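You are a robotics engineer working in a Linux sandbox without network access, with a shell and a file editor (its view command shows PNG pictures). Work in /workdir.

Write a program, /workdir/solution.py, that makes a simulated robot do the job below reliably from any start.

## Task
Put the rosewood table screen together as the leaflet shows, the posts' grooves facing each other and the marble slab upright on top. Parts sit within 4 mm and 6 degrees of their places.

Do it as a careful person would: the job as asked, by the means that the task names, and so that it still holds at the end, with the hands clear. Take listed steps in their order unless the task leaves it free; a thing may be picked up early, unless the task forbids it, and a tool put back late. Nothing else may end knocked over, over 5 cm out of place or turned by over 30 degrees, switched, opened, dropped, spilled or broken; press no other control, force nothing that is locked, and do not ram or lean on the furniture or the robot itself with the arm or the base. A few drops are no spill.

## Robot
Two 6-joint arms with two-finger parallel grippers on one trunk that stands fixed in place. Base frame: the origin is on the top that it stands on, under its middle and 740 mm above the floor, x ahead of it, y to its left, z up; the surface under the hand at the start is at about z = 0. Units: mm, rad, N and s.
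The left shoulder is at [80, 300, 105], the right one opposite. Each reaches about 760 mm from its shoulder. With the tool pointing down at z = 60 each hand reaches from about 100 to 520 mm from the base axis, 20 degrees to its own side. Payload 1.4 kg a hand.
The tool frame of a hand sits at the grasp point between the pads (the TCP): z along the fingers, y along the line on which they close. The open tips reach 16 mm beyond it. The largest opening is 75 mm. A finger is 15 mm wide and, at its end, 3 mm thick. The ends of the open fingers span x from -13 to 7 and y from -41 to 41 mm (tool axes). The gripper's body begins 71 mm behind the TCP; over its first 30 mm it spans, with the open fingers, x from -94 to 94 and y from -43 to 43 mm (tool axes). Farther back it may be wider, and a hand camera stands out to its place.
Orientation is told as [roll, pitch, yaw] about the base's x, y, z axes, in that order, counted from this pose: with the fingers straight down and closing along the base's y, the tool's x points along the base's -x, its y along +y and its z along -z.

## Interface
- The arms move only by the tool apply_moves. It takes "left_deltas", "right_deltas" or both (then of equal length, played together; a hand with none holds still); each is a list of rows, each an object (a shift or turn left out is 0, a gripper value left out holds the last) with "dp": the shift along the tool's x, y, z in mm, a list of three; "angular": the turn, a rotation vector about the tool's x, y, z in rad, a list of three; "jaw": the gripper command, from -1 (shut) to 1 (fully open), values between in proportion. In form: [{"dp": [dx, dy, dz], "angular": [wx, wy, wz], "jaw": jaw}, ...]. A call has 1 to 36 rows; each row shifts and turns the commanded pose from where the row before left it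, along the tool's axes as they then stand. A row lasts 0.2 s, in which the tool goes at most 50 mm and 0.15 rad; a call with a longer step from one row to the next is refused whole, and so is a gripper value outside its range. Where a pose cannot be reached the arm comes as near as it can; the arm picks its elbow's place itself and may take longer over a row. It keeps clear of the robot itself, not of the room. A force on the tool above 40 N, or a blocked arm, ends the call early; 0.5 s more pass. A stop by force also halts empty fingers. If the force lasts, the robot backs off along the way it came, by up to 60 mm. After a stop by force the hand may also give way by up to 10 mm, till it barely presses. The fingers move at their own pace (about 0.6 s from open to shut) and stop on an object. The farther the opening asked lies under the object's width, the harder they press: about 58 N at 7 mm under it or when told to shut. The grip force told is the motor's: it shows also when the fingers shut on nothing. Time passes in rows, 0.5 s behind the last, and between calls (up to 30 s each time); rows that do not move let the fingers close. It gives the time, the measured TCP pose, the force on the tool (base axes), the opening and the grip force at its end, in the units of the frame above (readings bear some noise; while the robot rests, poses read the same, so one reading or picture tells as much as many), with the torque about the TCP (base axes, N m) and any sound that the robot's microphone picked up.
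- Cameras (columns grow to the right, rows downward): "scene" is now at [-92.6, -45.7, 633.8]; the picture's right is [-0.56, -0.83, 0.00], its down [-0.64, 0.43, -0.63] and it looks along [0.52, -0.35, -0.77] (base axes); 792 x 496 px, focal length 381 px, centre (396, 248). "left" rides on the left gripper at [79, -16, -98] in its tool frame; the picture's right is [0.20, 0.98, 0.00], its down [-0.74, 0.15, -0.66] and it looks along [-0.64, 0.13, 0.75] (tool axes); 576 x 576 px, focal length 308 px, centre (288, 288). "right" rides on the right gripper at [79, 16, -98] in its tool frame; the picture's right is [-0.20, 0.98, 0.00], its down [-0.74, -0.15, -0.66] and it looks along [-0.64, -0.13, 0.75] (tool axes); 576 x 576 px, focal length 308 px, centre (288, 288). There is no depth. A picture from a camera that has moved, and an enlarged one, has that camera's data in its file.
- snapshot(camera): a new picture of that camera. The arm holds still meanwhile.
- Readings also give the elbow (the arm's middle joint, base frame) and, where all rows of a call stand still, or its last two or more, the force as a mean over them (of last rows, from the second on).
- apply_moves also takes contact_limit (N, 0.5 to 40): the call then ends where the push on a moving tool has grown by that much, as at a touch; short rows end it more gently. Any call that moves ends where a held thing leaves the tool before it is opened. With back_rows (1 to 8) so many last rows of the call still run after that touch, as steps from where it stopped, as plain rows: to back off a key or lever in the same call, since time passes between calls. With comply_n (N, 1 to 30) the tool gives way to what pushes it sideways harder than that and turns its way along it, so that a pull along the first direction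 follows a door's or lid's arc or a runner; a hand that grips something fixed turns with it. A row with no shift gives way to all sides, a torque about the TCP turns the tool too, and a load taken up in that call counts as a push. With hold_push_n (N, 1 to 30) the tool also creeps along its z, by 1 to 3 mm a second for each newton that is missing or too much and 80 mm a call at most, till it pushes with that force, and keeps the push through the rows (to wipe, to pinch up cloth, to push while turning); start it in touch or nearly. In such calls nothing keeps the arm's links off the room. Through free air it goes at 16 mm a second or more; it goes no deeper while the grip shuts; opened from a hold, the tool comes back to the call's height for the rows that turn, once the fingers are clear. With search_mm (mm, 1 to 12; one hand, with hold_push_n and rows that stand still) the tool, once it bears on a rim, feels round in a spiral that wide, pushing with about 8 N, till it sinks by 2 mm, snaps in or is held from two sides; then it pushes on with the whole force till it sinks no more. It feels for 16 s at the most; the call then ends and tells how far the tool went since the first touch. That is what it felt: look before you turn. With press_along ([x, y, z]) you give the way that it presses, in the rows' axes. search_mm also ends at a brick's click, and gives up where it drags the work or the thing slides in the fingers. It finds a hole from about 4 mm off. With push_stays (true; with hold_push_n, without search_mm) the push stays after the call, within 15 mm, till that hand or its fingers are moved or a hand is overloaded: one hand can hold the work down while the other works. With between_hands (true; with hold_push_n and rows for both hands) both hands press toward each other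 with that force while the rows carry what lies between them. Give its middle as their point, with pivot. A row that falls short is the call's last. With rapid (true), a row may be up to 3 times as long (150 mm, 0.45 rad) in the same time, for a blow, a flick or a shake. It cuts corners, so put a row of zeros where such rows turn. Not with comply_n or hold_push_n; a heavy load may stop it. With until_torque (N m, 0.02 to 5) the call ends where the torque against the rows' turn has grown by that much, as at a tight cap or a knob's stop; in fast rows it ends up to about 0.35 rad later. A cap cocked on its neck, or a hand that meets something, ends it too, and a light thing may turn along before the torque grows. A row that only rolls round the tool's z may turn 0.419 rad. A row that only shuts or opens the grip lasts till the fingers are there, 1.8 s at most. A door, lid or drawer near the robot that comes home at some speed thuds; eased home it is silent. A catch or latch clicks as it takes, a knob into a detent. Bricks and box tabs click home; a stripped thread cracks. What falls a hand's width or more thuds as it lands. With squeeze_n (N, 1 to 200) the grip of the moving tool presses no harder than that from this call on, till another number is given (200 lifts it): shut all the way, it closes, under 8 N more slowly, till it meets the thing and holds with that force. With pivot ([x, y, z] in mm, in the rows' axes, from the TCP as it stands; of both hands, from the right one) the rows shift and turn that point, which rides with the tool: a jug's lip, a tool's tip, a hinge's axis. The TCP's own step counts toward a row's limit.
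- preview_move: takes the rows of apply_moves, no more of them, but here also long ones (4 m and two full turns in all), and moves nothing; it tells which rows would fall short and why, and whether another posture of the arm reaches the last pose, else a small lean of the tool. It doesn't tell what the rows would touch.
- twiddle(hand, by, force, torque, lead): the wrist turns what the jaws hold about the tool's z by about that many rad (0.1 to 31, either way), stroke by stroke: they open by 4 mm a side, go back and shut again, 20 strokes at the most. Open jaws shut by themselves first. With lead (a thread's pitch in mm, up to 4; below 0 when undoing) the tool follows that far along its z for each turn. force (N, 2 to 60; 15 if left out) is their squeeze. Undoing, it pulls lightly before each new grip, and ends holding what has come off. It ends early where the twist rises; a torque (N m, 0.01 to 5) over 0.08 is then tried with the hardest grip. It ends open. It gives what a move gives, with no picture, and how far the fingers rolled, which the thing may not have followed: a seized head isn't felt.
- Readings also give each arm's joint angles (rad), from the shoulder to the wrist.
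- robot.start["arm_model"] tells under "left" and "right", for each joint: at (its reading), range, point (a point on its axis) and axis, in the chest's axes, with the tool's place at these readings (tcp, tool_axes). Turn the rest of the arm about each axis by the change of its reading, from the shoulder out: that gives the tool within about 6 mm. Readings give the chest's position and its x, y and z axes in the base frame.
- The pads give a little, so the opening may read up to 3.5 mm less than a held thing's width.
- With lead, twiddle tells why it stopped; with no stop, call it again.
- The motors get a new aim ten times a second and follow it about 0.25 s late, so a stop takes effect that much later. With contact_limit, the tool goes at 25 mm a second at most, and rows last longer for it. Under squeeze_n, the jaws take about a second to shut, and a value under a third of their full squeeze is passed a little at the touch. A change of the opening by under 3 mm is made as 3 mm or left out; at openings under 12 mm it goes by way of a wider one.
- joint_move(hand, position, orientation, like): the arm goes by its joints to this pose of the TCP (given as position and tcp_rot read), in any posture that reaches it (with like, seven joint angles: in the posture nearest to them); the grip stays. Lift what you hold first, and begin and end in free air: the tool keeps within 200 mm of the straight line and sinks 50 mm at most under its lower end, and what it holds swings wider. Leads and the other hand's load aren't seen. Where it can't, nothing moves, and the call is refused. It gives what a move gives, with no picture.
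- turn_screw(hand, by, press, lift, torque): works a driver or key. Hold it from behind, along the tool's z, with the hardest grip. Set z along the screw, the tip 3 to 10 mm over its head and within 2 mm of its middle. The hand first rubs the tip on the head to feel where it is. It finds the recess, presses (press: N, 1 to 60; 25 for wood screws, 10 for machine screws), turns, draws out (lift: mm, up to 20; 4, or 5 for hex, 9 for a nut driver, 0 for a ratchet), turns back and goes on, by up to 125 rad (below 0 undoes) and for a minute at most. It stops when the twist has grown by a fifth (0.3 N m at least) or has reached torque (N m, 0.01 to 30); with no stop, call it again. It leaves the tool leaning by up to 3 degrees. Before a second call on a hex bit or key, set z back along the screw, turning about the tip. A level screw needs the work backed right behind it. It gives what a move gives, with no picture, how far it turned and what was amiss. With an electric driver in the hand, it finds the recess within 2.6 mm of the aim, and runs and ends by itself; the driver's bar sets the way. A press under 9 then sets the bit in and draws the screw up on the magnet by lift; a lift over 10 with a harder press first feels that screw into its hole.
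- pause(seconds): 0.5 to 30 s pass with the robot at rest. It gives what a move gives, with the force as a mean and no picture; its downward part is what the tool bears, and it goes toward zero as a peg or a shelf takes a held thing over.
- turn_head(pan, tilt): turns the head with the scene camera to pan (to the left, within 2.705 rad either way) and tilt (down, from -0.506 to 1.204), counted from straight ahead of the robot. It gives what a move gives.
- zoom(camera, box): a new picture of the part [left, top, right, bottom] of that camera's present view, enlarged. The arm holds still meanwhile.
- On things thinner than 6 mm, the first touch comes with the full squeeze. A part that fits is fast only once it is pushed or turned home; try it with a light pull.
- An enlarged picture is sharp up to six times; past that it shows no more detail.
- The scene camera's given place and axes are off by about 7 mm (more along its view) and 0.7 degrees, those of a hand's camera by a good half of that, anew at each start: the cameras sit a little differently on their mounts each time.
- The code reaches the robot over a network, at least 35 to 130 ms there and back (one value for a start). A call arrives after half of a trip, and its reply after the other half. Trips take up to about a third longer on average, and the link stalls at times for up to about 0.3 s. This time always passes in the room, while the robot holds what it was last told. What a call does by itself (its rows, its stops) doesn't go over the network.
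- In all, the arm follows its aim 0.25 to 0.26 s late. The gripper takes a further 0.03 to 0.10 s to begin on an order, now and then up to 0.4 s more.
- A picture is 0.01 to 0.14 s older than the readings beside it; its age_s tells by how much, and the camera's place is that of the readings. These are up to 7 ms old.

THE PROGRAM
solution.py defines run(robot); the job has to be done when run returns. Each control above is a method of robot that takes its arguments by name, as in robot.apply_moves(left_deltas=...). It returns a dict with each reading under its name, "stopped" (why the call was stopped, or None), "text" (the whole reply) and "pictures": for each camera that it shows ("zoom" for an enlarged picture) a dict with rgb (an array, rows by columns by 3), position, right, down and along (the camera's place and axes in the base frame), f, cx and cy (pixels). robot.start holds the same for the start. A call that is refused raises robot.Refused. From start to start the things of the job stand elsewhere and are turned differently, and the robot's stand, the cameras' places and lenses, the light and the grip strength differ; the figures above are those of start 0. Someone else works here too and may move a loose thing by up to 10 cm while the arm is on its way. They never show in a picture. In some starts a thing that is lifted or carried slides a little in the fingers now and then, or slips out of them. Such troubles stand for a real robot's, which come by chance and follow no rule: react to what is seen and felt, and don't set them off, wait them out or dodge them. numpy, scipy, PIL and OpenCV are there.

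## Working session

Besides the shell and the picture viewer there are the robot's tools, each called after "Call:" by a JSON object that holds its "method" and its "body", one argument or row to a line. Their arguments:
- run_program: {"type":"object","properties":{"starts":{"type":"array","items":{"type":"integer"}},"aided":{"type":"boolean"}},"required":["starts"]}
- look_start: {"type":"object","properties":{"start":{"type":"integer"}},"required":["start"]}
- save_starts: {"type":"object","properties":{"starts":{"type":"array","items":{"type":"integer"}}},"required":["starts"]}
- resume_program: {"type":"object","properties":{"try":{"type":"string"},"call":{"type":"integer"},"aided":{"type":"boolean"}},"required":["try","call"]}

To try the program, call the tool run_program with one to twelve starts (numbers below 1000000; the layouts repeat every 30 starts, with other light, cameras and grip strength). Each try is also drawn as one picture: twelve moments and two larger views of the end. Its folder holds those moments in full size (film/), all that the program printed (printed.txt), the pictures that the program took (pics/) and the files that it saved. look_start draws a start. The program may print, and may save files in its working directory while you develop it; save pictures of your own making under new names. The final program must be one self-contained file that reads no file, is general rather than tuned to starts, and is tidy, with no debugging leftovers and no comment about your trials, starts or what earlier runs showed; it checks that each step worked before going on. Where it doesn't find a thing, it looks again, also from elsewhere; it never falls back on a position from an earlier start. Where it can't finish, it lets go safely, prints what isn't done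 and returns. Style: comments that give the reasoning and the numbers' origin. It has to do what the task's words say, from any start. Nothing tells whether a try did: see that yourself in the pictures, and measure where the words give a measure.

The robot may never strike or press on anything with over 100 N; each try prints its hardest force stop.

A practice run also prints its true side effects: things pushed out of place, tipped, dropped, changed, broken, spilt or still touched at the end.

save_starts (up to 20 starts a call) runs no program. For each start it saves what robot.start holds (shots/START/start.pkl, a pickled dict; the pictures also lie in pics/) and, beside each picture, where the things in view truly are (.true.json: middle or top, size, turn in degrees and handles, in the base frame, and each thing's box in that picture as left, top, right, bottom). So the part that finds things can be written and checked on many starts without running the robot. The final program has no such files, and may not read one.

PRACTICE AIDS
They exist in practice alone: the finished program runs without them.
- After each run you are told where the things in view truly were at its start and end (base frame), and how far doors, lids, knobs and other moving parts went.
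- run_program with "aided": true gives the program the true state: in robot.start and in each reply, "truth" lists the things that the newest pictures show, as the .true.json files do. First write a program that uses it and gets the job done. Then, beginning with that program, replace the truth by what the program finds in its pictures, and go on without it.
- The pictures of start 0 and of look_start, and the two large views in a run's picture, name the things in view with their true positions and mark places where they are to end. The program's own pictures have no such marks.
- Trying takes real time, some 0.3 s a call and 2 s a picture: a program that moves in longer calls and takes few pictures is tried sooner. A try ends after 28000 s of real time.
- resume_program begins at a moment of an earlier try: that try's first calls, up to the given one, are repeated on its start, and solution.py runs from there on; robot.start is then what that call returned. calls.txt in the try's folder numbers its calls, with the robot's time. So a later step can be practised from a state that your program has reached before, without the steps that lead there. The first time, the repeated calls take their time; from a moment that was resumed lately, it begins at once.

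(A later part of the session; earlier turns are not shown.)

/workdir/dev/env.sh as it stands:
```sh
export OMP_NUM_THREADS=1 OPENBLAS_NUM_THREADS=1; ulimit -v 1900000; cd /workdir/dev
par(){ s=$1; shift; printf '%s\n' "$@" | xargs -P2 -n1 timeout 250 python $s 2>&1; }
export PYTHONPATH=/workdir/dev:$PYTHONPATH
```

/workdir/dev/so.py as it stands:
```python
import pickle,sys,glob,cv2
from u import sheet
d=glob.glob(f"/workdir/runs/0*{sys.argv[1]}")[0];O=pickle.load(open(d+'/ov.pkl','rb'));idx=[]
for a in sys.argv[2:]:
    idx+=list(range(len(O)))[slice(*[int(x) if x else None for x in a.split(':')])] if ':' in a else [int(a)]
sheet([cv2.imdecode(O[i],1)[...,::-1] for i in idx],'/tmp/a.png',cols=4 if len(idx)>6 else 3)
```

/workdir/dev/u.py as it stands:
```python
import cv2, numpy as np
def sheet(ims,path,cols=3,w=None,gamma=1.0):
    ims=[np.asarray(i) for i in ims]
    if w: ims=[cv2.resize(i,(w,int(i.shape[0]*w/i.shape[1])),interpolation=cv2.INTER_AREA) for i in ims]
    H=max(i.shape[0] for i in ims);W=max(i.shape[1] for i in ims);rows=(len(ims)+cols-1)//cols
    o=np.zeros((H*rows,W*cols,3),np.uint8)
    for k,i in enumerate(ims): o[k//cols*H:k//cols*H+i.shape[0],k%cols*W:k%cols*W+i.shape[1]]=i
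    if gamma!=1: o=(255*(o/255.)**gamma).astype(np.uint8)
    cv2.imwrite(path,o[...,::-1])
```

View /tmp/a.png

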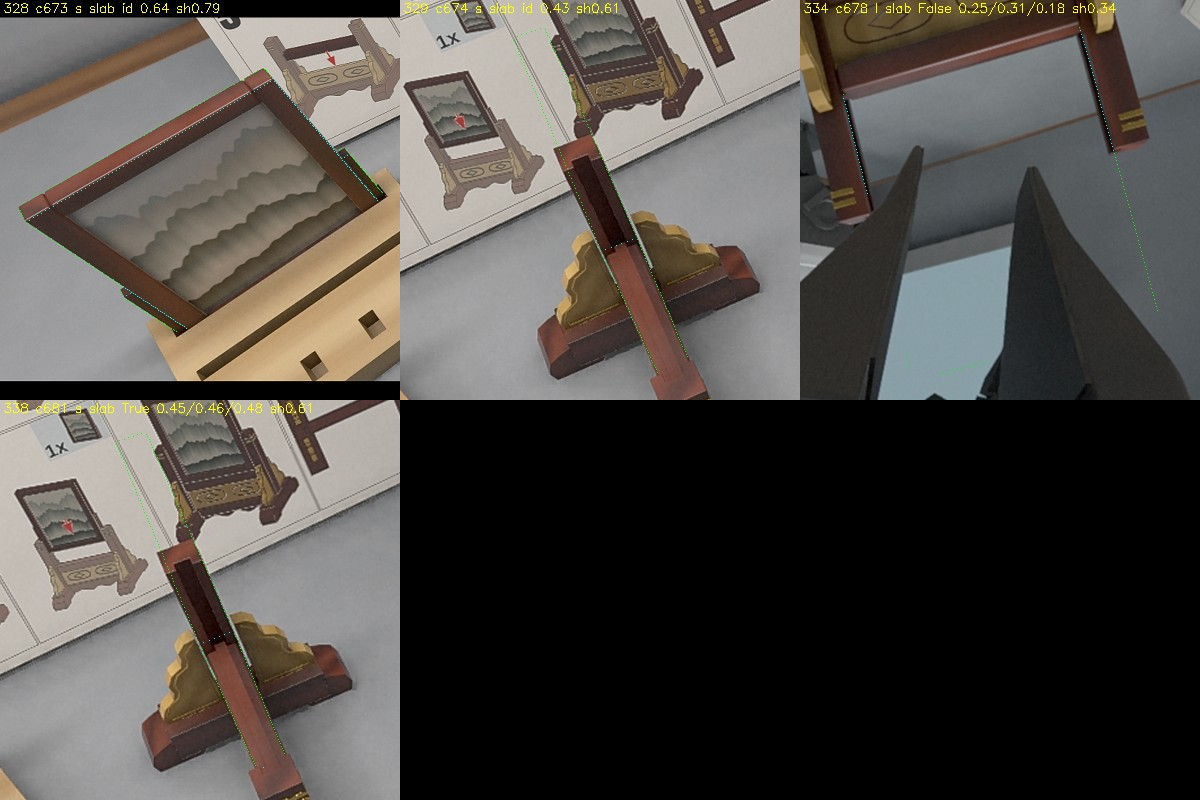

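```bash
cd /workdir; grep -n "def colour_match" -B2 -A32 src/e_vision.py; grep -n "def likeness" -A25 src/e_vision.py; grep -n "def slide_of" -A40 src/e_vision.py; grep -n "slab" src/b_parts.py src/f_grasps.py src/g_plan.py src/e_vision.py; sed -n 96,112p src/f_grasps.py; ls runs/076_start215 | head -50
```

```text
291-
292-
293:def colour_match(view, shape, pose, others):
294-    """How well a thing's colour fills its outline and ends there: 1 at best, 0 by chance.
295-
296-    The poses of the thing and of the other bodies are in the camera's frame.
297-    """
298-    looks, free = view.colour(shape.colour), ~silhouettes(view, np.eye(4), others, 2)
299-    own, wider = (silhouettes(view, np.eye(4), [(shape, pose)], int(grow * view.focal / pose[2, 3])) for grow in (0, 6))
300-    inside, beside = looks[own & free], looks[wider & ~own & free]
301-    return (inside.sum() + 1) / (inside.size + 1) - beside.sum() / (beside.size + 1)
302-
303-
304-def ends_show(view, shape, pose, others):
305-    """Whether both ends of a long thing are in sight, and its colour stops at them.
306-
307-    Only the ends tell a post from the rail or from the table's wooden rim, and its top from its foot.
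308-    """
309-    looks, free = view.colour(shape.colour), ~silhouettes(view, np.eye(4), others, 2)
310-    way = 15 * np.eye(3)[np.ptp(shape.corners, axis=0).argmax()]
311-    own, *slid = (silhouettes(view, np.eye(4), [(shape, pose @ shift(*k * way))], 1) for k in (0, 1, -1))
312-    ends = [(free[own & ~back], looks[on & ~own & free]) for on, back in (slid, slid[::-1])]
313-    return view.covers(apply(pose, shape.corners)).all() and all(
314-        tip.sum() > 0.5 * tip.size and beyond.sum() <= 0.5 * beyond.size for tip, beyond in ends)
315-
316-
317-def moments_of(outline):
318-    """Area, centroid and covariance of what lies within an outline."""
319-    m = cv2.moments(outline.astype(np.float32))
320-    area = max(m['m00'], 1e-9)
321-    first, second = [m['m10'], m['m01']], [[m['mu20'], m['mu11']], [m['mu11'], m['mu02']]]
322-    return area, np.array(first) / area, np.array(second) / area
323-
324-
325-def carved_faces(view):
227:def slide_of(view, shape, pose):
228-    """How far a tall thing has slid down along its long edges, which leaves only its ends to tell."""
229-    def evidence(slide):
230-        slid = pose @ shift(z=-slide)
231-        edges, _ = visible_edges(view, [(shape, np.eye(4))], slid, [])
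232-        ends = Edges(*(field[np.abs(edges.ways[:, 1]) > 0.9] for field in edges))
233-        return (agreement(view, slid, ends, 1.2) - 0.3).sum() if len(ends.points) else 0.0
234-
235-    found = {slide: evidence(slide) for slide in np.arange(0, 24.0)}
236-    slide = max(found, key=found.get)
237-    return slide if slide > 1 and found[slide] > max(found[0] + 1.5, 0.8) else 0.0
238-
239-
240-def outdoes(view, fit, other):
241-    """Whether a fit explains the picture clearly better than another of the same model.
242-
243-    Short of a great gain, only the edges that the two put in different places have a say: along
244-    the line of sight a pose can stray by several millimetres and gain 0.1 on all the rest.
245-    """
246-    pixels, normals, scale = view.normals(fit.pose, fit.edges)
247-    apart = np.abs(((view.normals(other.pose, fit.edges)[0] - pixels) * normals).sum(1)) > 0.8 * scale
248-    gains = agreement(view, fit.pose, fit.edges) - agreement(view, other.pose, fit.edges) - 0.1
249-    gain = (fit.edges.weights * gains)[apart].sum()
250-    return fit.support > other.support + (0.0 if gain > 2.5 else 0.16)
251-
252-
253-def probes(kind, rest):
254-    """Points that have the thing's colour, and pairs of points of which at least one has not."""
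255-    random = np.random.default_rng(0)
256-    if kind == 'leaflet':
257-        # The blank margin of its face, and the air beside it.
258-        face = turn(X, -np.arctan2(*LEAFLET_TOP))
259-        height = np.hypot(*LEAFLET_TOP)
260-        rim = [(x, 0, z, 0, 0, sign) for x in np.linspace(-190, 190, 9) for z, sign in ((0, -1), (height, 1))]
261-        rim += [(210 * sign, 0, z, sign, 0, 0) for z in np.linspace(20, height - 20, 9) for sign in (-1, 1)]
262-        rim = random.permutation(np.array(rim))
263-        outside = apply(face, rim[:, :3] + 10 * rim[:, 3:])
264-        return apply(face, rim[:, :3] - 8 * rim[:, 3:]), outside, outside
265-    shape = SHAPES[kind]
266-    corners = apply(rest, shape.corners)
267-    cloud = random.uniform(corners.min(0) - [12, 12, 0], corners.max(0) + [12, 12, 0], (6000, 3))
src/b_parts.py:9:TENON_X = 73.5         # ends of panel, rail and slab, from their middle
src/b_parts.py:57:    """x along it, origin under its middle (as for the rail and the slab)."""
src/b_parts.py:69:def slab_shape():
src/b_parts.py:75:    """x from the brackets toward the slab, origin on the table under the panel."""
src/b_parts.py:88:          'panel': panel_shape(), 'rail': rail_shape(), 'slab': slab_shape(),
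src/b_parts.py:112:         'panel': shift(0, 0, 6) @ turn(Z, 90 * DEG), 'slab': shift(46.4, 0, 6) @ turn(Z, 90 * DEG)}
src/b_parts.py:119:         'slab': shift(z=FOOT_TOP + PANEL_HEIGHT + RAIL_HEIGHT)}
src/b_parts.py:121:BARS = ('panel', 'rail', 'slab')    # these slide down the posts' grooves
src/b_parts.py:126:          'slab': POST_LENGTH - PANEL_HEIGHT - RAIL_HEIGHT}
src/b_parts.py:129:WEIGHTS = {'stand': 2.5, 'post': 0.4, 'bracket': 0.1, 'panel': 0.4, 'rail': 0.4, 'slab': 3.0}
src/b_parts.py:137:SYMMETRIES = {'post': BOTH_WAYS[:1], 'bracket': BOTH_WAYS[:1], 'panel': BOTH_WAYS, 'rail': BOTH_WAYS, 'slab': BOTH_WAYS}
src/f_grasps.py:101:def slab_grasps():
src/f_grasps.py:119:          'slab': from_both_ends(slab_grasps()),
src/g_plan.py:233:# slab, which stands right beside the panel, or toward a part at the limit of its reach.
    upright = [grasp_at((0, 0, tip_height(0, tilt)), 0, tilt, 18).pose for tilt in (0, 20, 35)]
    return [Grasp(shift(z=12) @ turn(X, lean * DEG) @ shift(z=-8) @ pose, 20.0, 34.0, 4.0, False)
            for pose in upright for lean in (-12, 12)]


def slab_grasps():
    """Over its centre of mass, as deep as the palm allows; so high up the hand has to lean."""
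    return [grasp_at((x, 0, SLAB_HEIGHT - depth), 0, tilt, 14, (12 - x) / 10) for x, depth, tilt in (
        (12, 26, 34), (12, 26, 42), (12, 25, 50), (12, 22, 58), (-6, 20, 70), (-10, 17, 82))]


def stand_grasps():
    """By the middle of the beam, which is over its centre of mass."""
    return [grasp_at((0, 0, tip_height(5, tilt)), 0, tilt, 17.6, abs(tilt) / 30) for tilt in (-15, 0, 20, 35)]


def from_both_ends(grasps):
calls.txt
film
film.png
log.txt
obs.pkl
ov.pkl
pics
printed.txt
solution.py
state_116.pkl
state_141.pkl
state_173.pkl
state_207.pkl
state_241.pkl
state_274.pkl
state_295.pkl
state_324.pkl
state_359.pkl
state_415.pkl
state_463.pkl
state_63.pkl
state_651.pkl
state_83.pkl
```

```bash
cd /workdir; cat dev/dbg.py | head -220; cat dev/slabs.py
```

```text
# ======================= development appendix =======================
import pickle as _pk, time as _tm, traceback as _tb, base64 as _b64, zlib as _zl, sys as _sys
np.set_printoptions(precision=1, suppress=True, linewidth=220)
_LOG = open('log.txt', 'w'); _S = dict(calls=0, n=0, t0=_tm.time(), truth=None, t=0, pics=0)
OPT = dict(overlay=True, maxsteps=99)
def L(*a): print(f"[{_S['calls']}]", *a, file=_LOG, flush=True)
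_print = print
def P(*a): _print(*a, flush=True); L('##', *a)
def print(*a, **k): _print(*a, **k) if k else P(f"c{_S['calls']}", *a)
def tw(T): return untwist(T) * [1, 1, 1, 1 / DEG, 1 / DEG, 1 / DEG]
class _Robot:
    def __init__(s, r): s.r = r; s.start = r.start; s.Refused = r.Refused
    def __getattr__(s, n):
        f = getattr(s.r, n)
        def g(**k):
            _S['calls'] += 1; r = f(**k); _S['t'] = r.get('t', _S['t'])
            if n in ('zoom', 'snapshot'): _S['pics'] += 1
            if r.get('truth'): _S['truth'] = r['truth']
            if 'short by' in r.get('text', ''): P('SHORT', _S['calls'], [l[:200] for l in r['text'].split('\n') if 'short by' in l][:1])
            if r.get('stopped'): L('## STOP', n, r['stopped'])
            _S['last'] = r if 'right_ft_force' in r else _S.get('last')
            for key in r:
                if 'sound' in key and r[key]: P('SOUND', r[key])
            return r
        return g
def _overlay(view, members, pose, others, text, size=400):
    edges, _ = visible_edges(view, members, pose, others)
    px = view.project(apply(pose, edges.points)); im = (255 * (view.rgb / 255) ** 0.7).astype(np.uint8)
    if len(px): lo = px.min(0) - 25; hi = px.max(0) + 25; c = (lo + hi) / 2; h = max(hi - lo) / 2
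    else: c = view.size / 2; h = max(view.size) / 2
    s = size / (2 * h); M = np.array([[s, 0, size / 2 - s * c[0]], [0, s, size / 2 - s * c[1]]])
    im = cv2.warpAffine(im, M, (size, size), flags=cv2.INTER_CUBIC)
    for p, w in zip(px, edges.weights):
        q = M @ [*p, 1]; cv2.circle(im, (int(round(q[0])), int(round(q[1]))), 0, (0, 255, 0) if w == 1 else (0, 255, 255), 1)
    cv2.putText(im, text, (3, 12), 0, 0.42, (255, 255, 0), 1)
    return im
_OV = []
def _wrap(cls, name):
    def deco(f):
        o = getattr(cls, name); setattr(cls, name, lambda s, *a, **k: f(o, s, *a, **k))
    return deco
@_wrap(Eyes, 'fit')
def _(o, s, view, name, *a, **k):
    f = o(s, view, name, *a, **k); _S.setdefault('fits', []).append((name, f, s.belief.relative(view.camera, name)[0], s.model(view, name))); return f
def _report(view, res, taken=None):
    fits = _S.pop('fits', []); good = [x for x in fits if x[1]]
    if not good: return
    name, f, exp, (mem, oth) = max(good, key=lambda x: x[1].support if res == 'id' or str(res).startswith('risen') else 2 * (x[1] is taken) + (x is fits[0]))
    txt = f"{len(_OV)} c{_S['calls']} {view.camera[0]} {name} {res}{'-MOVED' if taken else ''} " + '/'.join(f'{x[1].support:.2f}' for x in good) + f' sh{f.shown:.2f}'
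    L('  fit', txt, 'f', round(view.focal), tw(inverse(exp) @ f.pose))
    _OV.append(cv2.imencode('.jpg', _overlay(view, mem, f.pose, oth, txt)[..., ::-1], [1, 90])[1])
@_wrap(Eyes, 'recognise')
def _(o, s, view, name, *a, **k):
    _S.pop('fits', None); _S['taken'] = None; r = o(s, view, name, *a, **k); _report(view, r, _S['taken']); return r
@_wrap(Eyes, 'take_bearings')
def _(o, s, view, name):
    v = s.vagueness(view.camera, name); e = s.belief.relative(view.camera, name)[0]; r = o(s, view, name); L(f'## bearings {name} vague {v:.1f} {r}', tw(inverse(e) @ s.belief.relative(view.camera, name)[0])); return r
@_wrap(Eyes, 'mistrust')
def _(o, s, side): P('MISTRUST', _S['calls'], side); return o(s, side)
_outdoes = outdoes
def outdoes(view, a, b):
    r = _outdoes(view, a, b)
    if r: _S['taken'] = a
    return r
_slide_of = slide_of
def slide_of(*a):
    r = _slide_of(*a)
    if r: L('## slab slid', r)
    return r
@_wrap(Job, 'progress')
def _(o, s):
    r = o(s)
    if s.belief.parent.get('slab') == 'stand' and _S.get('prog') != _S['calls']:
        _S['prog'] = _S['calls']; L('## offsets', *[f"{n}{(s.belief.local[n] @ [*shape_of(n).centre, 1] - SEATS[k] @ [*shape_of(n).centre, 1])[:3]}" for k, n in r[0].items() if kind_of(n) in ('post', 'slab')])
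    return r
@_wrap(Eyes, 'credit')
def _(o, s, view, name, fit):
    r = o(s, view, name, fit); L(f'    credit {name} support {fit.support:.2f} match {_S["match"]:.2f} size {fit.edges.weights.sum():.0f} -> {r:.0f}'); return r
_colour_match = colour_match
def colour_match(*a):
    _S['match'] = _colour_match(*a); return _S['match']
@_wrap(Eyes, 'view')
def _(o, s, *a, **k):
    _S['view'] = o(s, *a, **k); return _S['view']
@_wrap(Eyes, 'identify')
def _(o, s, *a, **k):
    _S.pop('fits', None); r = o(s, *a, **k); _report(_S['view'], 'id'); return r
_OBS = []
@_wrap(Belief, 'observe')
def _(o, s, observer, name, measured, information):
    if observer: _OBS.append(dict(call=_S['calls'], observer=observer, name=name, measured=measured, information=information, parent=s.parent[name], local=s.local[name], cam=s.local[observer],
                     head=s.local.get('head'), joints=dict(s.joints), lag=dict(s.lag), load=dict(s.load)))
    return o(s, observer, name, measured, information)
@_wrap(Arm, 'learn')
def _(o, s, goal, *a):
    L('    learn miss', s.miss(goal), 'lead', s.lead * 1000); return o(s, goal, *a)
@_wrap(Job, 'rub')
def _(o, s, arm, hand, point, hop, radius):
    m = arm.miss(hand, point); r = o(s, arm, hand, point, hop, radius); L('## rub', np.abs(radius).max().round(1), m, '->', arm.miss(hand, point)); _S['seq'][-1] += '*'; return r
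@_wrap(Arm, 'line')
def _(o, s, goals, *a, **k):
    r = o(s, goals, *a, **k); g = np.reshape(goals, (-1, 4, 4))[-1]
    if len(a) > 1 and a[1] == TOUCH:
        m = s.miss(g, a[2]); L('## enter', m); _S['seq'][-1] += '^' if m[2] < -2.8 else '.'
    L('   line to', g[:3, 3], 'miss', s.miss(g), 'F', np.array(_S['last'][s.side + '_ft_force']), 'w', round(s.opening(), 1)); return r
@_wrap(Arm, 'settle')
def _(o, s, goal, back, tol, point=(0, 0, 0)):
    r = o(s, goal, back, tol, point); L('   settled', s.miss(goal, point), 'rot', tw(inverse(s.pose()) @ goal)[3:], 'F', np.array(_S['last'][s.side + '_ft_force'])); return r
@_wrap(Arm, 'swing')
def _(o, s, q):
    r = o(s, q); q = q[-1]; L('   swing', s.side, q.round(2).tolist(), 'err mrad', (q - s.joints()) * 1000); return r
@_wrap(Arm, 'set_opening')
def _(o, s, w):
    r = o(s, w); L('   jaw', w, '->', s.opening()); return r
def _desc(m):
    h = m.goal @ m.grasp.pose
    return f"{m.name}:{m.side[0]} -> {m.seat or (m.goal[:2, 3].round().tolist(), round(np.degrees(np.arctan2(m.goal[1, 0], m.goal[0, 0]))))} tilt {np.degrees(np.arccos(min(1,-h[2, 2]))):.0f} drop {m.drop}"
@_wrap(Planner, 'next_move')
def _(o, s, *a, **k):
    t = _tm.time(); m = o(s, *a, **k)
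    L(f"## c{_S['calls']} {_tm.time() - _S['t0']:.0f}s plan({_tm.time() - t:.0f}s)", m and _desc(m)); m and L('ways', m.ways); _S.setdefault('seq', []).append(m and m.name[0] + m.name[-1] + m.side[0] + ('' if m.seat else '>')); return m
@_wrap(Job, 'take_stock')
def _(o, s):
    if s.troubles > OPT.get('maxtroubles', 4): raise SystemError('max troubles')
    L('## take stock'); return o(s)
@_wrap(Job, 'way_down')
def _(o, s, name, spot):
    r = o(s, name, spot)
    if spot.parent == 'stand' and kind_of(name) in BARS: L('   tops', *[(s.belief.local[p] @ [4, 0, 125, 1])[:2] for p in s.posts()])
    return r
@_wrap(Eyes, 'notches')
def _(o, s, cam, name):
    _S.pop('fits', None); r = o(s, cam, name); _report(_S['view'], 'id'); P('notches', cam, name, r.round(2).tolist()); return r
@_wrap(Eyes, 'has_risen')
def _(o, s, cam, name):
    _S.pop('fits', None); r = o(s, cam, name); _report(_S['view'], f'risen{r}'); return r
@_wrap(Job, 'step')
def _(o, s):
    _S['n'] += 1
    if _S['n'] > OPT['maxsteps'] or s.troubles > OPT.get('maxtroubles', 4): raise SystemError('max steps')
    _save(s, f"state_{_S['calls']}.pkl")
    for n, T in s.belief.scene().items(): L('  at', n, (T @ [*shape_of(n).centre, 1])[:3], 'rel', tw(s.belief.local[n]))
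    return o(s)
class _Pk(_pk.Pickler):
    def persistent_id(s, o):
        if isinstance(o, _Robot): return 'robot'
        if isinstance(o, np.ndarray) and o.ndim == 3 and o.size > 300000: return 'img'
        if isinstance(o, type) and o.__name__ in globals() and globals()[o.__name__] is o and o.__module__ == Job.__module__: return 'cls' + o.__name__
def _dump(o):
    if isinstance(o, _Robot): return ('@robot',)
    if isinstance(o, Belief) and _S.get('inb'): return ('@belief',)
    if type(o).__name__ in ('Job', 'Belief', 'Arm', 'Eyes', 'View', 'Room'):
        return ('@obj', type(o).__name__, {k: [] if k == 'failed' else _dump(v) for k, v in vars(o).items() if k not in ('rgb', 'channels', 'robot', 'belief', 'arms', 'nominal')})
    if isinstance(o, dict): return {k: _dump(v) if k != 'failed' else [] for k, v in o.items()}
    return o
def _load(o):
    if isinstance(o, tuple) and o and isinstance(o[0], str) and o[0] == '@obj':
        x = object.__new__(globals()[o[1]]); x.__dict__.update({k: _load(v) for k, v in o[2].items()}); return x
    if isinstance(o, dict): return {k: _load(v) for k, v in o.items()}
    return o
def _save(job, path):
    try: _pk.dump(dict(job=_dump(job), belief=_dump(job.belief), arms=_dump(job.arms), calls=_S['calls']), open(path, 'wb'))
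    except Exception as e: P('save failed', repr(e))
def _restore(d, robot, job=None):
    d = _load(d); j = d['job']
    if job is not None: job.__dict__.update(vars(j)); j = job
    j.belief = d['belief']; j.arms = d['arms']; _S['calls'] = d['calls']
    for x in (j.eyes, *j.arms.values()): x.robot = robot; x.belief = j.belief
    j.eyes.__dict__.setdefault('mirages', np.zeros((0, 3))); j.eyes.__dict__.setdefault('unproven', set(OPT.get('unproven', ()))); j.eyes.arms = j.arms; j.robot = robot; j.room.belief = j.belief
    for k, a in j.arms.items():
        a.nominal = NOMINAL[k]
        if not hasattr(a, 'goal'): a.goal = a.nominal.joints(a.aim); a.heading = np.zeros(6); a.lead = np.zeros(6)
        if np.isscalar(j.belief.load[k]): j.belief.load[k] = NO_LOAD
    return j
STATE = None
_run = run
def run(robot):
    R = _Robot(robot)
    globals().update({k: v for k, v in OPT.items() if k.isupper()})
    if STATE:
        d = _pk.loads(_zl.decompress(_b64.b64decode(STATE)))
        Job.__init__ = lambda s, r: _restore(d, r, s) and None
        Job.wake = lambda s: None
        if not OPT.get('stock'):
            _w, _t = Job.withdraw, Job.take_stock
            def _once(s): Job.withdraw, Job.take_stock = _w, _t
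            Job.withdraw = lambda s: None; Job.take_stock = _once
    try: _run(R)
    except Exception as e: P('EXC', repr(e)); L(_tb.format_exc()); isinstance(e, (Trouble, SystemError)) or print(''.join(_tb.format_tb(e.__traceback__)[-2:])[-400:])
    _pk.dump(_OV, open('ov.pkl', 'wb')); _pk.dump(_OBS, open('obs.pkl', 'wb'))
    P(*_S.get('seq', [])); P(f"end calls {_S['calls']} pics {_S['pics']} real {_tm.time() - _S['t0']:.0f}s sim {_S['t']:.0f}s")
import glob,re,sys
for f in sorted(glob.glob(f'/workdir/runs/{sys.argv[1]}/log.txt')):
    L=open(f).read().split('\n'); run=f.split('/')[3]; side=None; cur=[]; out=[]
    for l in L:
        m=re.search(r'plan\(.*\) (\w+):(\w)',l)
        if m: side=m.group(2) if m.group(1)=='slab' else None; cur=[]
        if not side: continue
        m=re.match(r'\[(\d+)\]\s+fit \d+ c\d+ (\w) slab (\S+) ([\d./]+) sh([\d.]+) f (\d+) \[(.*)\]',l)
        if m:
            o=[float(x) for x in m.group(7).split()]; cam=m.group(2); cam='H' if cam==side else 's' if cam=='s' else 'W'
            if cur and cur[-1][0]=='e': out.append(cur); cur=[]
            cur.append(f"{cam}{'*' if 'MOVED' in m.group(3) else ''}({o[0]:+.1f},{o[1]:+.1f},{o[2]:+.1f})")
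        m=re.search(r'## enter \[(.*)\]',l)
        if m: cur.append('e%.0f'%float(m.group(1).split()[2]))
    if cur and cur[-1][0]=='e': out.append(cur)
    for c in out:
        k=next(i for i,x in enumerate(c) if x[0]=='e'); print(run[4:],*c[max(k-4,0):])
```

```bash
cd /workdir/dev; . ./env.sh; python so.py 76_start215 242 246 248 250 251 254 299 303 305 2>&1 | tail -5; ./lg 76_start215 530 612 | grep -v "line to" | cut -c1-200
```

```text
[531] fit 264 c531 s stand risenFalse 0.48/0.51 sh0.23 f 1336 [1.4 -0.7 2.9 -0.3 0.2 0.2]
[533] fit 265 c533 l slab True-MOVED 0.61/0.77/0.83 sh0.29 f 349 [2.5 -0.2 -0.4 -0.1 -1.2 -0. ]
[534] fit 266 c534 s post1 True 0.67/0.68/0.67/0.68 sh0.60 f 1208 [0. 0. -0. -0.1 0. -0.3]
[534] fit 267 c534 s stand True 0.53/0.53 sh0.25 f 1208 [-0. -0. 0. -0. 0. 0.]
[537] fit 268 c537 l slab True 0.82/0.82/0.82 sh0.29 f 308 [0. -0. -0. -0. -0.1 -0. ]
[538] fit 269 c538 s stand True 0.52/0.52 sh0.26 f 1201 [0. -0.1 0. -0. 0. -0. ]
[540] fit 270 c540 l slab True 0.81/0.81/0.81 sh0.29 f 308 [0.1 -0. -0. -0. -0.1 -0. ]
[541] fit 271 c541 s stand True 0.53/0.53 sh0.25 f 1201 [-0. -0. 0. -0. 0. 0.]
[541] tops [74. -0.4] [-74. 0.]
[544] settled [0.6 0.7 0.2] rot [0.1 0.4 -0.3] F [-0.2 -3.8 -1.1]
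[545] fit 272 c545 s stand True 0.56/0.56 sh0.21 f 672 [0. -0.2 0. -0. -0. 0. ]
[546] fit 273 c546 l slab True 0.78/0.79/0.79 sh0.29 f 308 [0.1 -0. -0. -0. -0.1 -0. ]
[547] fit 274 c547 s stand True 0.50/0.50 sh0.20 f 1201 [-0. 0.2 0. -0. -0. -0. ]
[547] tops [74. -0.4] [-74. 0.]
[549] settled [-0.4 0.1 -0.3] rot [-0.1 0.1 0.2] F [0.1 -3. -0.4]
[549] tops [74. -0.4] [-74. 0.]
[550] ## enter [2.2 4.1 -5.8]
[551] ## enter [2.7 4. -5.7]
[552] ## enter [2.1 6.3 -5.5]
[553] ## enter [2.5 3.3 -5.5]
[554] ## enter [2.7 3.3 -5.3]
[554] ## c554 The slab does not go home.
[557] fit 275 c557 s stand risenFalse 0.52/0.54 sh0.20 f 1336 [1.6 -0.7 2.8 -0.4 -0.1 0.2]
[559] fit 276 c559 l slab True 0.73/0.79/0.80 sh0.29 f 308 [0.3 -0. -0. -0. -0.1 -0. ]
[560] fit 277 c560 s post1 True 0.64/0.65/0.64/0.65 sh0.48 f 1208 [0. 0. -0. -0.1 -0. -0.2]
[560] fit 278 c560 s stand True 0.52/0.53 sh0.24 f 1208 [-0. 0. 0. -0. 0. -0.]
[563] fit 279 c563 l slab True 0.75/0.80/0.81 sh0.29 f 308 [0.2 -0. -0. -0. -0.1 0. ]
[564] fit 280 c564 s stand True 0.52/0.53 sh0.26 f 1201 [0. -0.1 0. -0. 0. 0. ]
[566] fit 281 c566 l slab True 0.75/0.81/0.82 sh0.29 f 308 [0.2 -0. -0. -0. -0.1 0. ]
[567] fit 282 c567 s stand True 0.52/0.52 sh0.25 f 1201 [-0. 0.1 0. -0. 0. -0. ]
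[567] tops [74. -0.2] [-74. 0.]
[570] settled [-0.5 0. -0.1] rot [0. 0.4 0.1] F [0. -4.2 -1.6]
[571] fit 283 c571 s stand True 0.57/0.58 sh0.22 f 670 [0.1 0. 0. -0. -0. -0. ]
[572] fit 284 c572 l slab True 0.76/0.81/0.81 sh0.29 f 308 [0.1 -0. -0. -0. -0.1 0. ]
[573] fit 285 c573 s stand True 0.50/0.50 sh0.21 f 1201 [-0.1 -0.1 0. -0. -0. 0. ]
[573] tops [74. -0.2] [-74. 0.]
[574] settled [0.5 -0.6 -1.8] rot [0.2 0. -0.2] F [-0.4 -4.1 -0.9]
[574] tops [74. -0.2] [-74. 0.]
[575] ## enter [0.1 4. -4.9]
[576] ## enter [-1.7 2.5 -4.5]
[577] ## enter [-2.2 4.5 -4.3]
[578] ## enter [-0.6 3.3 -4.7]
[579] ## enter [-0.6 2. -2.5]
[580] ## enter [-3.5 3.5 -14.2]
[581] ## enter [-3.4 2.1 -13.9]
[582] ## enter [-2.3 3.7 -13.6]
[583] ## enter [-2.7 3.7 -13.6]
[584] ## enter [-2.5 3.8 -13.9]
[584] ## c584 The slab does not go home.
[587] fit 286 c587 s stand risenFalse 0.50/0.53 sh0.18 f 1336 [1.4 -0.7 2. -0.5 -0.3 0.2]
[589] fit 287 c589 l slab True-MOVED 0.14/0.15/0.57 sh0.33 f 308 [13.1 -0.6 -0.6 -0.2 -4.5 -0.1]
[590] fit 288 c590 s post1 True 0.57/0.55/0.59/0.55 sh0.44 f 1208 [0. 0. -0. -0. -0. -0.3]
[590] fit 289 c590 s stand True 0.50/0.50 sh0.23 f 1208 [-0. 0.1 0. -0. 0. 0. ]
[593] fit 290 c593 l slab True-MOVED 0.57/0.67/0.78 sh0.33 f 308 [5.3 -0.1 -0.8 -0. -2.5 0.1]
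[594] fit 291 c594 s stand True 0.53/0.53 sh0.25 f 1201 [0. -0. 0. -0. 0. -0.]
[596] fit 292 c596 l slab True 0.75/0.77/0.79 sh0.32 f 308 [0.8 0. -0.2 0. -0.4 0. ]
[597] fit 293 c597 s stand True 0.51/0.51 sh0.24 f 1201 [-0. -0. 0. -0. 0. 0.]
[597] tops [74. -0.1] [-74. 0.]
[601] settled [0.2 0.4 0.5] rot [0. 0.1 -0. ] F [0.1 -3.1 -1. ]
[602] fit 294 c602 s stand True 0.57/0.57 sh0.13 f 657 [0. 0.3 0. -0. -0. -0. ]
[603] fit 295 c603 l slab True 0.75/0.77/0.79 sh0.32 f 308 [0.5 0. -0.1 0. -0.3 0. ]
[604] fit 296 c604 s stand True 0.50/0.51 sh0.12 f 1201 [-0. -0.4 0. -0. -0. -0. ]
[604] tops [74. -0.1] [-74. 0.]
[605] settled [0.3 0.5 -0.6] rot [-0.1 0.1 0.2] F [0.7 -3.5 -2.3]
[605] tops [74. -0.1] [-74. 0.]
[606] ## enter [-0.7 0.9 -5.6]
[607] ## enter [-1.9 3.5 -4.6]
[608] ## enter [-1.7 3.3 -5.2]
[609] ## enter [-1.9 3.6 -5.3]
[610] ## enter [-1.8 2.7 -4.6]
[610] ## c610 The slab does not go home.
```

View /tmp/a.png

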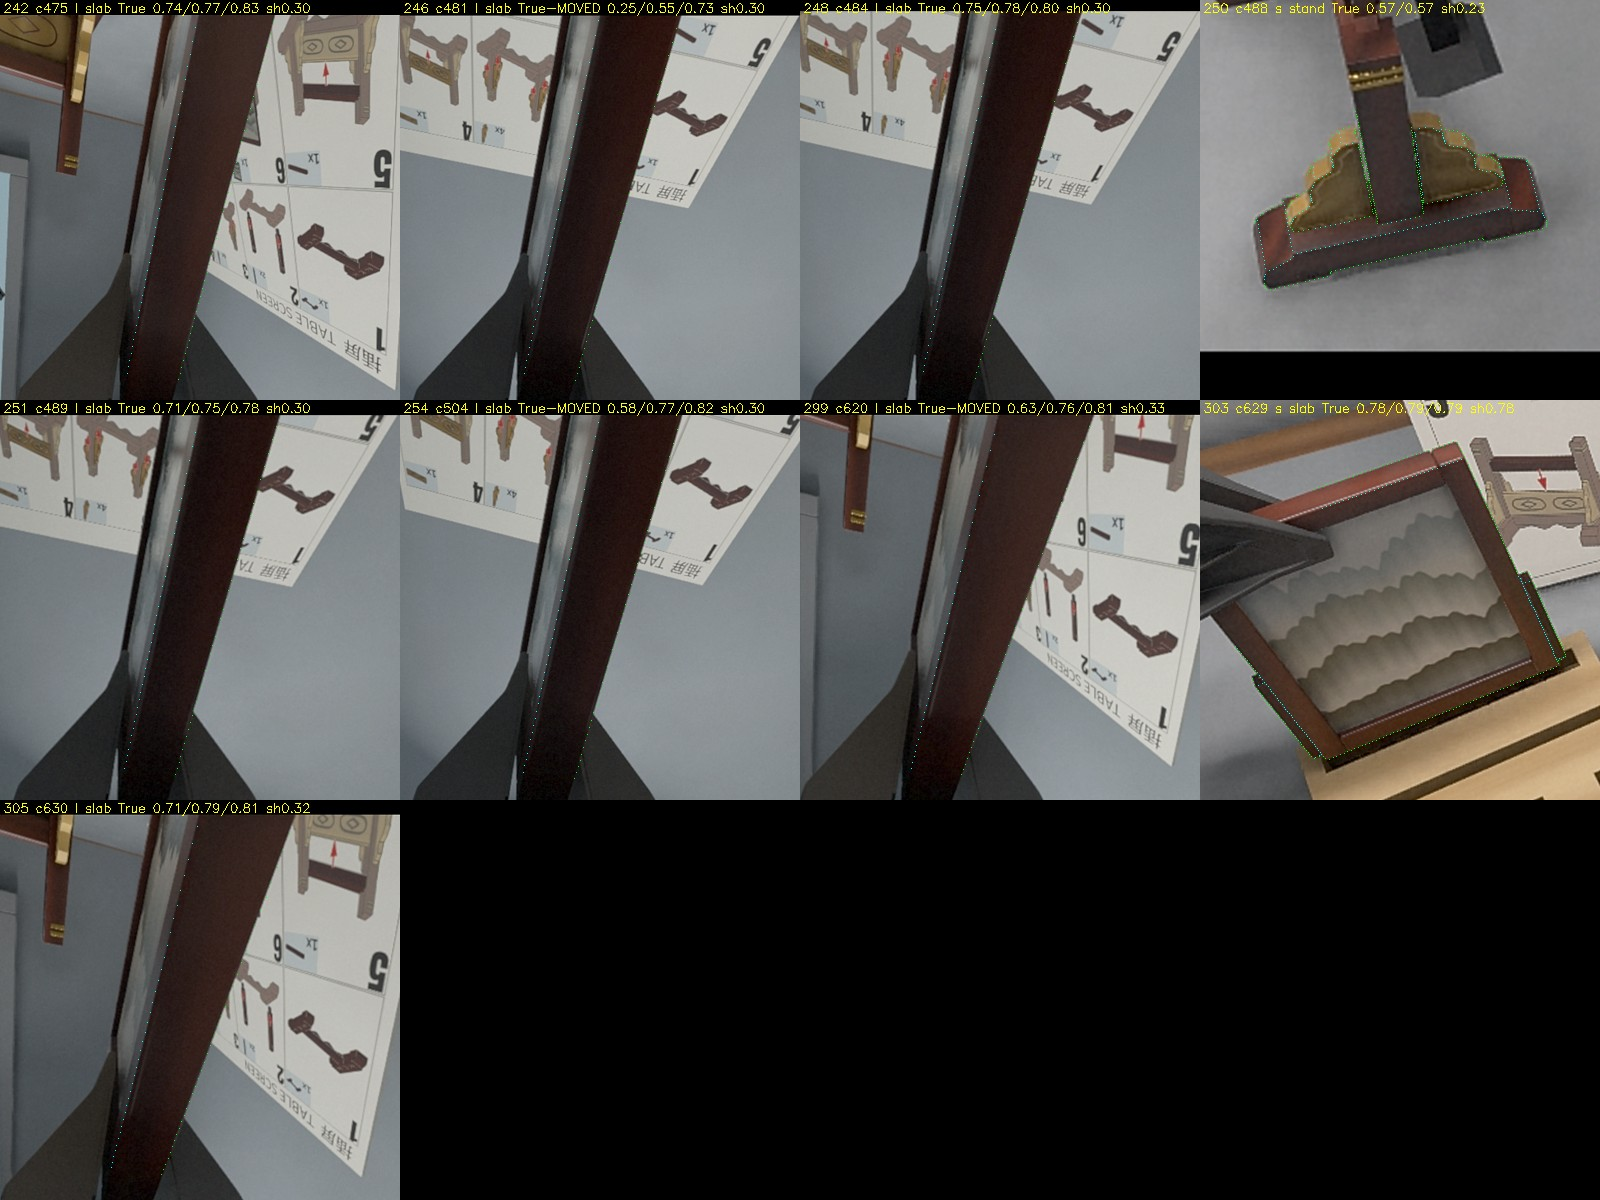

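```bash
cd /workdir/dev; . ./env.sh; python slabs.py '07[46]*'; cat st.py; sed -n 38,162p ../src/g_plan.py; grep -n "swing left" ../runs/076_start215/log.txt | sed -n '/\[47[0-9]\]/p;/\[48[0-9]\]/p'
```

```text
start200 H(+0.0,+0.1,+0.1) H(+0.0,+0.0,+0.0) W(+0.5,-0.9,+0.9) H(+0.0,-0.0,-0.1) e2 e2
start202 H(+0.2,+0.0,+0.3) s(-0.2,-2.6,+0.2) W(-0.1,+0.3,+0.2) H*(+2.5,+0.0,+1.0) e-4 e-3 e-3 e-3 e-2 e-13 e-11 e-9 e-9 e-8
start202 H(-1.3,+0.2,-0.4) s(-7.9,+0.4,-2.6) W(-0.4,+0.6,+0.3) H(+0.0,-0.0,+0.2) e1 e1
start203 H(+0.1,+0.1,+0.0) H(+0.1,+0.1,+0.0) W(-0.3,-0.9,+0.6) H(+0.2,+0.1,-0.0) e0 e-0
start204 H(+0.1,+0.2,+0.1) s(+1.0,-0.5,+0.5) W(+0.3,+0.6,+1.9) H*(+1.6,+0.3,+0.2) e1 e2
start205 H(+0.0,-0.1,+0.1) s(+0.2,-1.6,-0.0) W(-0.6,+0.1,+0.4) H(+0.1,+0.0,-0.0) e-0 e1
start206 H(+0.1,+0.0,+0.1) s(+0.7,-0.6,+0.2) W(-0.1,-0.0,+0.1) H(+0.1,+0.0,+0.0) e0 e2
start207 H(+0.4,+0.2,+0.1) s(+1.5,-1.5,+0.2) W(-0.7,-1.0,+0.8) H(-0.0,+0.0,-0.2) e2 e2
start208 H(-0.2,+0.1,-0.1) H(-0.2,+0.1,-0.0) W(-1.9,-1.4,+0.5) H(+0.0,+0.1,+0.0) e2 e0
start209 H(-0.0,-0.0,+0.1) s*(-0.6,-2.6,-1.2) W(-0.8,+0.3,+0.3) H*(+2.1,+0.8,+1.7) e-5 e-5 e-5 e-4 e-4
start209 H(-0.1,+0.0,+0.1) s(-4.3,-0.5,-1.8) W(-0.4,+0.3,+0.2) H(+0.1,-0.0,+0.1) e-1 e1
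start210 H(+1.6,-0.1,+0.6) s(+4.0,-1.2,+1.9) H(+0.0,+0.0,+0.1) W(-1.2,-2.2,-0.2) e1 e2
start210 H(+0.6,-0.0,+0.2) s(+1.4,+0.3,+0.7) H(-0.0,+0.0,-0.0) W(-1.3,-1.6,-0.7) e0 e2
start211 H(-0.1,+0.1,-0.0) s(-1.0,-4.2,-0.4) H(+0.0,+0.1,+0.0) W(-0.0,+0.4,+1.1) e0 e0
start212 H(+0.1,-0.1,+0.0) s(+0.6,-1.7,+0.3) H(+0.1,+0.0,-0.0) W(-0.5,+0.1,+0.5) e1 e1
start212 H(+0.1,-0.0,+0.0) s(+1.5,-2.0,+0.9) H(+0.0,+0.0,-0.0) W(-0.1,-0.1,+0.3) e1 e1
start213 H(+0.0,-0.1,+0.0) H(+0.0,-0.0,+0.0) H(+0.0,-0.0,+0.0) W(-2.3,-0.1,+0.8) e1 e3
start214 H(+0.1,+0.0,+0.1) s(+0.8,-3.7,+0.0) H(+0.1,+0.1,+0.1) W(-1.0,+0.1,+0.6) e1 e2
start215 H(-0.5,+0.6,+0.1) H*(+6.2,-0.7,-0.7) H(+0.5,-0.2,-0.1) H(+0.2,-0.1,-0.1) e-6 e-6 e-6 e-5 e-5
start215 H*(+1.2,-0.4,+0.0) H(+0.3,-0.1,+0.1) H(+0.2,-0.1,+0.1) H(+0.2,-0.1,+0.1) e-5 e-6 e-6 e-5 e-5
start215 H*(+2.5,-0.2,-0.4) H(+0.0,-0.0,-0.0) H(+0.1,-0.0,-0.0) H(+0.1,-0.0,-0.0) e-6 e-6 e-6 e-6 e-5
start215 H(+0.3,-0.0,-0.0) H(+0.2,-0.0,-0.0) H(+0.2,-0.0,-0.0) H(+0.1,-0.0,-0.0) e-5 e-4 e-4 e-5 e-2 e-14 e-14 e-14 e-14 e-14
start215 H*(+13.1,-0.6,-0.6) H*(+5.3,-0.1,-0.8) H(+0.8,+0.0,-0.2) H(+0.5,+0.0,-0.1) e-6 e-5 e-5 e-5 e-5
start216 H(+0.2,+0.1,+0.1) s(+0.3,-0.1,-0.1) H(+0.0,+0.1,+0.1) W(+0.2,+0.0,+0.4) e-5 e1 e1
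start217 H(+0.1,-0.0,+0.1) H(+0.1,-0.0,+0.1) H(+0.1,+0.0,+0.1) W(-0.3,-0.3,+0.2) e1 e-6 e-6 e0
start218 H(+0.0,-0.1,-0.0) H(+0.1,-0.1,+0.0) H(+0.0,-0.0,+0.0) W(-1.0,-1.1,-0.2) e1 e0
start219 H(-0.0,-0.1,-0.0) H(-0.0,-0.0,+0.0) H(-0.1,-0.0,+0.0) W(-0.0,-0.7,+0.6) e0 e2
"""load a saved state offline: from st import *; job=load('026_start45',377)"""
import sys,pickle,io,contextlib,os,time
_cwd=os.getcwd(); os.makedirs('/tmp/stw',exist_ok=True); os.chdir('/tmp/stw')
exec(open('/workdir/dev/core.py').read()+open('/workdir/dev/dbg.py').read())
os.chdir(_cwd)
print=_print
def load(run,call):
    j=_restore(pickle.load(open(f'/workdir/runs/{run}/state_{call}.pkl','rb')),None)
    j.__dict__.setdefault('truings',0)
    return j
def planner(j):
    standing,filled=j.progress()
    return Planner(j.room,j.belief.scene(),standing,filled,j.failed)
class Space:
    """Obstacles as a relief with 1 mm cells.  Nothing here overhangs, so up is always free.

    `terraces` are nested outlines with the height that is to be kept inside them; outside the
    first there is wall.  `arm` is the linkage that is to move among the obstacles.
    """

    def __init__(self, prisms, terraces=(), arm=None):
        self.prisms, self.terraces, self.arm = sorted(prisms, key=lambda prism: prism[1]), terraces, arm
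        outlines = np.vstack([outline for outline, _ in terraces or prisms])
        self.origin = outlines.min(0) - 45
        self.size = (outlines.max(0) + 45 - self.origin).astype(int)
        self.reliefs = {}

    def relief(self, margin):
        """Heights in tenths of a millimetre, grown by the margin."""
        if margin not in self.reliefs:
            heights = np.full(self.size[::-1], 10 * (WALL if self.terraces else -WALL), np.int16)
            for outline, top in self.terraces:
                cv2.fillConvexPoly(heights, (outline - self.origin).astype(np.int32), 10 * (top + margin))
            for outline, top in self.prisms:
                outline = np.round((outline - self.origin) * 8).astype(np.int32)
                cv2.fillConvexPoly(heights, outline, 10 * float(top + margin), shift=3)
                cv2.polylines(heights, [outline], True, 10 * float(top + margin), int(2 * margin), shift=3)
            self.reliefs[margin] = heights
        return self.reliefs[margin]

    def clear(self, points, margin, table=True):
        """Whether all points (along the last axis but one) keep the margin, also from the table."""
        x, y = (np.fmin(np.fmax(points[..., k] + (0.5 - self.origin[k]), 0), self.size[k] - 1).astype(int)
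                for k in (X, Y))
        heights = self.relief(margin)[y, x] / 10
        return (points[..., 2] > (np.maximum(heights, margin) if table else heights)).all(-1)

    def tightness(self, side, grasp, hand):
        """Cost of how near the hand, shut or open, comes to anything."""
        skin = apply(hand, np.vstack([hand_skin(side, grasp.width), open_skin(side, grasp)]))
        cost = np.inf
        for margin, then in ((TIGHT, 3.0), (4.0, 1.0), (6.5, 0.0)):
            if skin[:, 2].min() < TIGHT or not self.clear(skin, margin, table=False):
                break
            cost = then
        return cost

    def fits(self, q, skin, margin, table=True, arm_margin=ROOMY):
        """Whether the arm, with these points on its tool, is in reach and clear, for each row of q."""
        # To be held back does no harm, so for a pick in a tight spot it may be risked.
        good = (slack(q) > 0.03) & ~self.arm.guarded(q, min(2 * margin - 7, 10))
        links = self.arm.links(q[good])
        arm = np.concatenate([apply(links[link], LINKS[link].skin[::3]) for link in (2, 3)], 1)
        good[good] = self.clear(apply(links[-1], skin), margin, table) & self.clear(arm, max(margin, arm_margin))
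        return good

    def strain(self, hands, rise, least):
        """Cost of reaching each of these tool poses and of rising from it; infinite if impossible."""
        spare = np.minimum(*(slack(self.arm.joints(shift(z=z) @ hands)) for z in (0, rise)))
        far = np.linalg.norm(hands[..., :2, 3] - self.arm.base[:2, 3], axis=-1)
        # Far out the arm is softer and less exact.  Keeping to one arm saves getting to know the other.
        cost = 20 * np.maximum(0.28 - spare, 0) + np.maximum(far - 420, 0) / 80 + 0.5 * (self.arm.side == 'left')
        return np.where(spare > least, cost, np.inf)

    def reach(self, grasp, poses, rise, least, margin):
        """Cost of holding a part at each of many poses; the check of the clearance is coarse."""
        hands = poses @ grasp.pose
        cost = self.strain(hands, rise, least)
        good = np.isfinite(cost)
        skin = open_skin(self.arm.side, grasp)[::17]
        good[good] = self.fits(self.arm.joints(hands[good]), skin, margin, table=False)
        return np.where(good, cost + grasp.cost, np.inf)

    def way_out(self, hand, skin):
        """Shifts to the corners of a way from a tight spot into free air, or None."""
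        way = self.straight_way(hand, skin)
        if way is not None:
            return way[None]
        if self.fits(self.arm.joints(shift(z=[4]) @ hand), skin, TIGHT - 0.5)[0]:
            for rise in (40 * UP, 64 * UP):
                way = self.straight_way(shift(*rise) @ hand, skin)
                if way is not None:
                    return np.array([rise, rise + way])
        return None

    def straight_way(self, hand, skin):
        """The shift along a short straight way into free air, or None."""
        # The fingers close along a level line, and slide off a part at right angles to it.
        level = apply(turn(Z, np.array([0, 4, 1, 3, 5, 7, 2, 6]) * np.pi / 4), np.cross(hand[None, :3, 1], UP))[:, 0]
        ways = [UP] + [unit(way + rise * UP) for rise in (1.5, 0.5, 0) for way in level]
        found = []
        for way in ways:
            steps = np.arange(1, 45)[:, None] * 4.0 * way
            q = self.arm.joints(shift(*steps.T) @ hand)
            for k in range(1, min([len(steps)] + [end for end, _ in found]), 2):
                if slack(q[k]) < 0.05 or not self.fits(q[k - 1:k + 1], skin, TIGHT - 0.5).all():
                    break
                if self.fits(q[k:k + 1], skin, ROOMY + 2)[0]:
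                    found.append((k - 8, steps[k]))    # a later way has to be 30 mm shorter to win
                    break
        return found[-1][1] if found else None

    def route(self, start, goal, skin, margin):
        """Joint angles of the corners of the shortest free way through some likely postures, or None."""
        ends = np.clip([start, goal], JOINT_LOW + 0.04, JOINT_HIGH - 0.04)    # either may be at a limit
        aside = self.arm.joints(shift(*DETOURS.T)[:, None] @ self.arm.tool(ends)).reshape(-1, 6)
        reared = [q + share * (np.r_[q[0], PARKED[1:4], q[4:]] - q) for q in ends for share in (0.35, 0.7, 1)]
        lifted = [q - [0, shoulder, elbow, 0, 0, 0] for q in ends
                  for shoulder, elbow in ((0.15, 0), (0.3, 0), (0.5, 0), (0.3, -0.1), (0.6, -0.15), (0, 0.2))]
        nodes = np.vstack([aside, reared, lifted, *(np.r_[q[0], PARKED[1:]] for q in ends)])
        nodes = np.vstack([ends, nodes[self.fits(nodes, skin, margin) & (slack(nodes) > 0.05)]])
        lengths = np.linalg.norm((nodes[:, None] - nodes) * [1, 1, 1, 0.6, 0.5, 0.3], axis=2) + 0.1

        @functools.cache
        def free(i, j):
            way = self.arm.between(nodes[i], nodes[j], 12)
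            return all(self.fits(way[k::4], skin, margin, arm_margin=margin).all() for k in (2, 0, 1, 3))

        # Checking a leg is slow, so only those of the shortest way are checked, and struck out.
        while (onward := dijkstra(lengths, indices=1, return_predecessors=True)[1])[0] >= 0:
            path = [0]
            while path[-1] != 1:
                path.append(onward[path[-1]])
            blocked = next((leg for leg in zip(path, path[1:]) if not free(*leg)), None)
            if blocked is None:
                return [*nodes[path[1:-1]], goal]
            lengths[blocked] = lengths[blocked[::-1]] = np.inf
        return None
819:[480]    swing left [-1.35, 0.38, 0.9, 1.04, 1.05, 0.71] err mrad [ 3.  -5.7 -2.5  7.  -5.5 -5.7]
```

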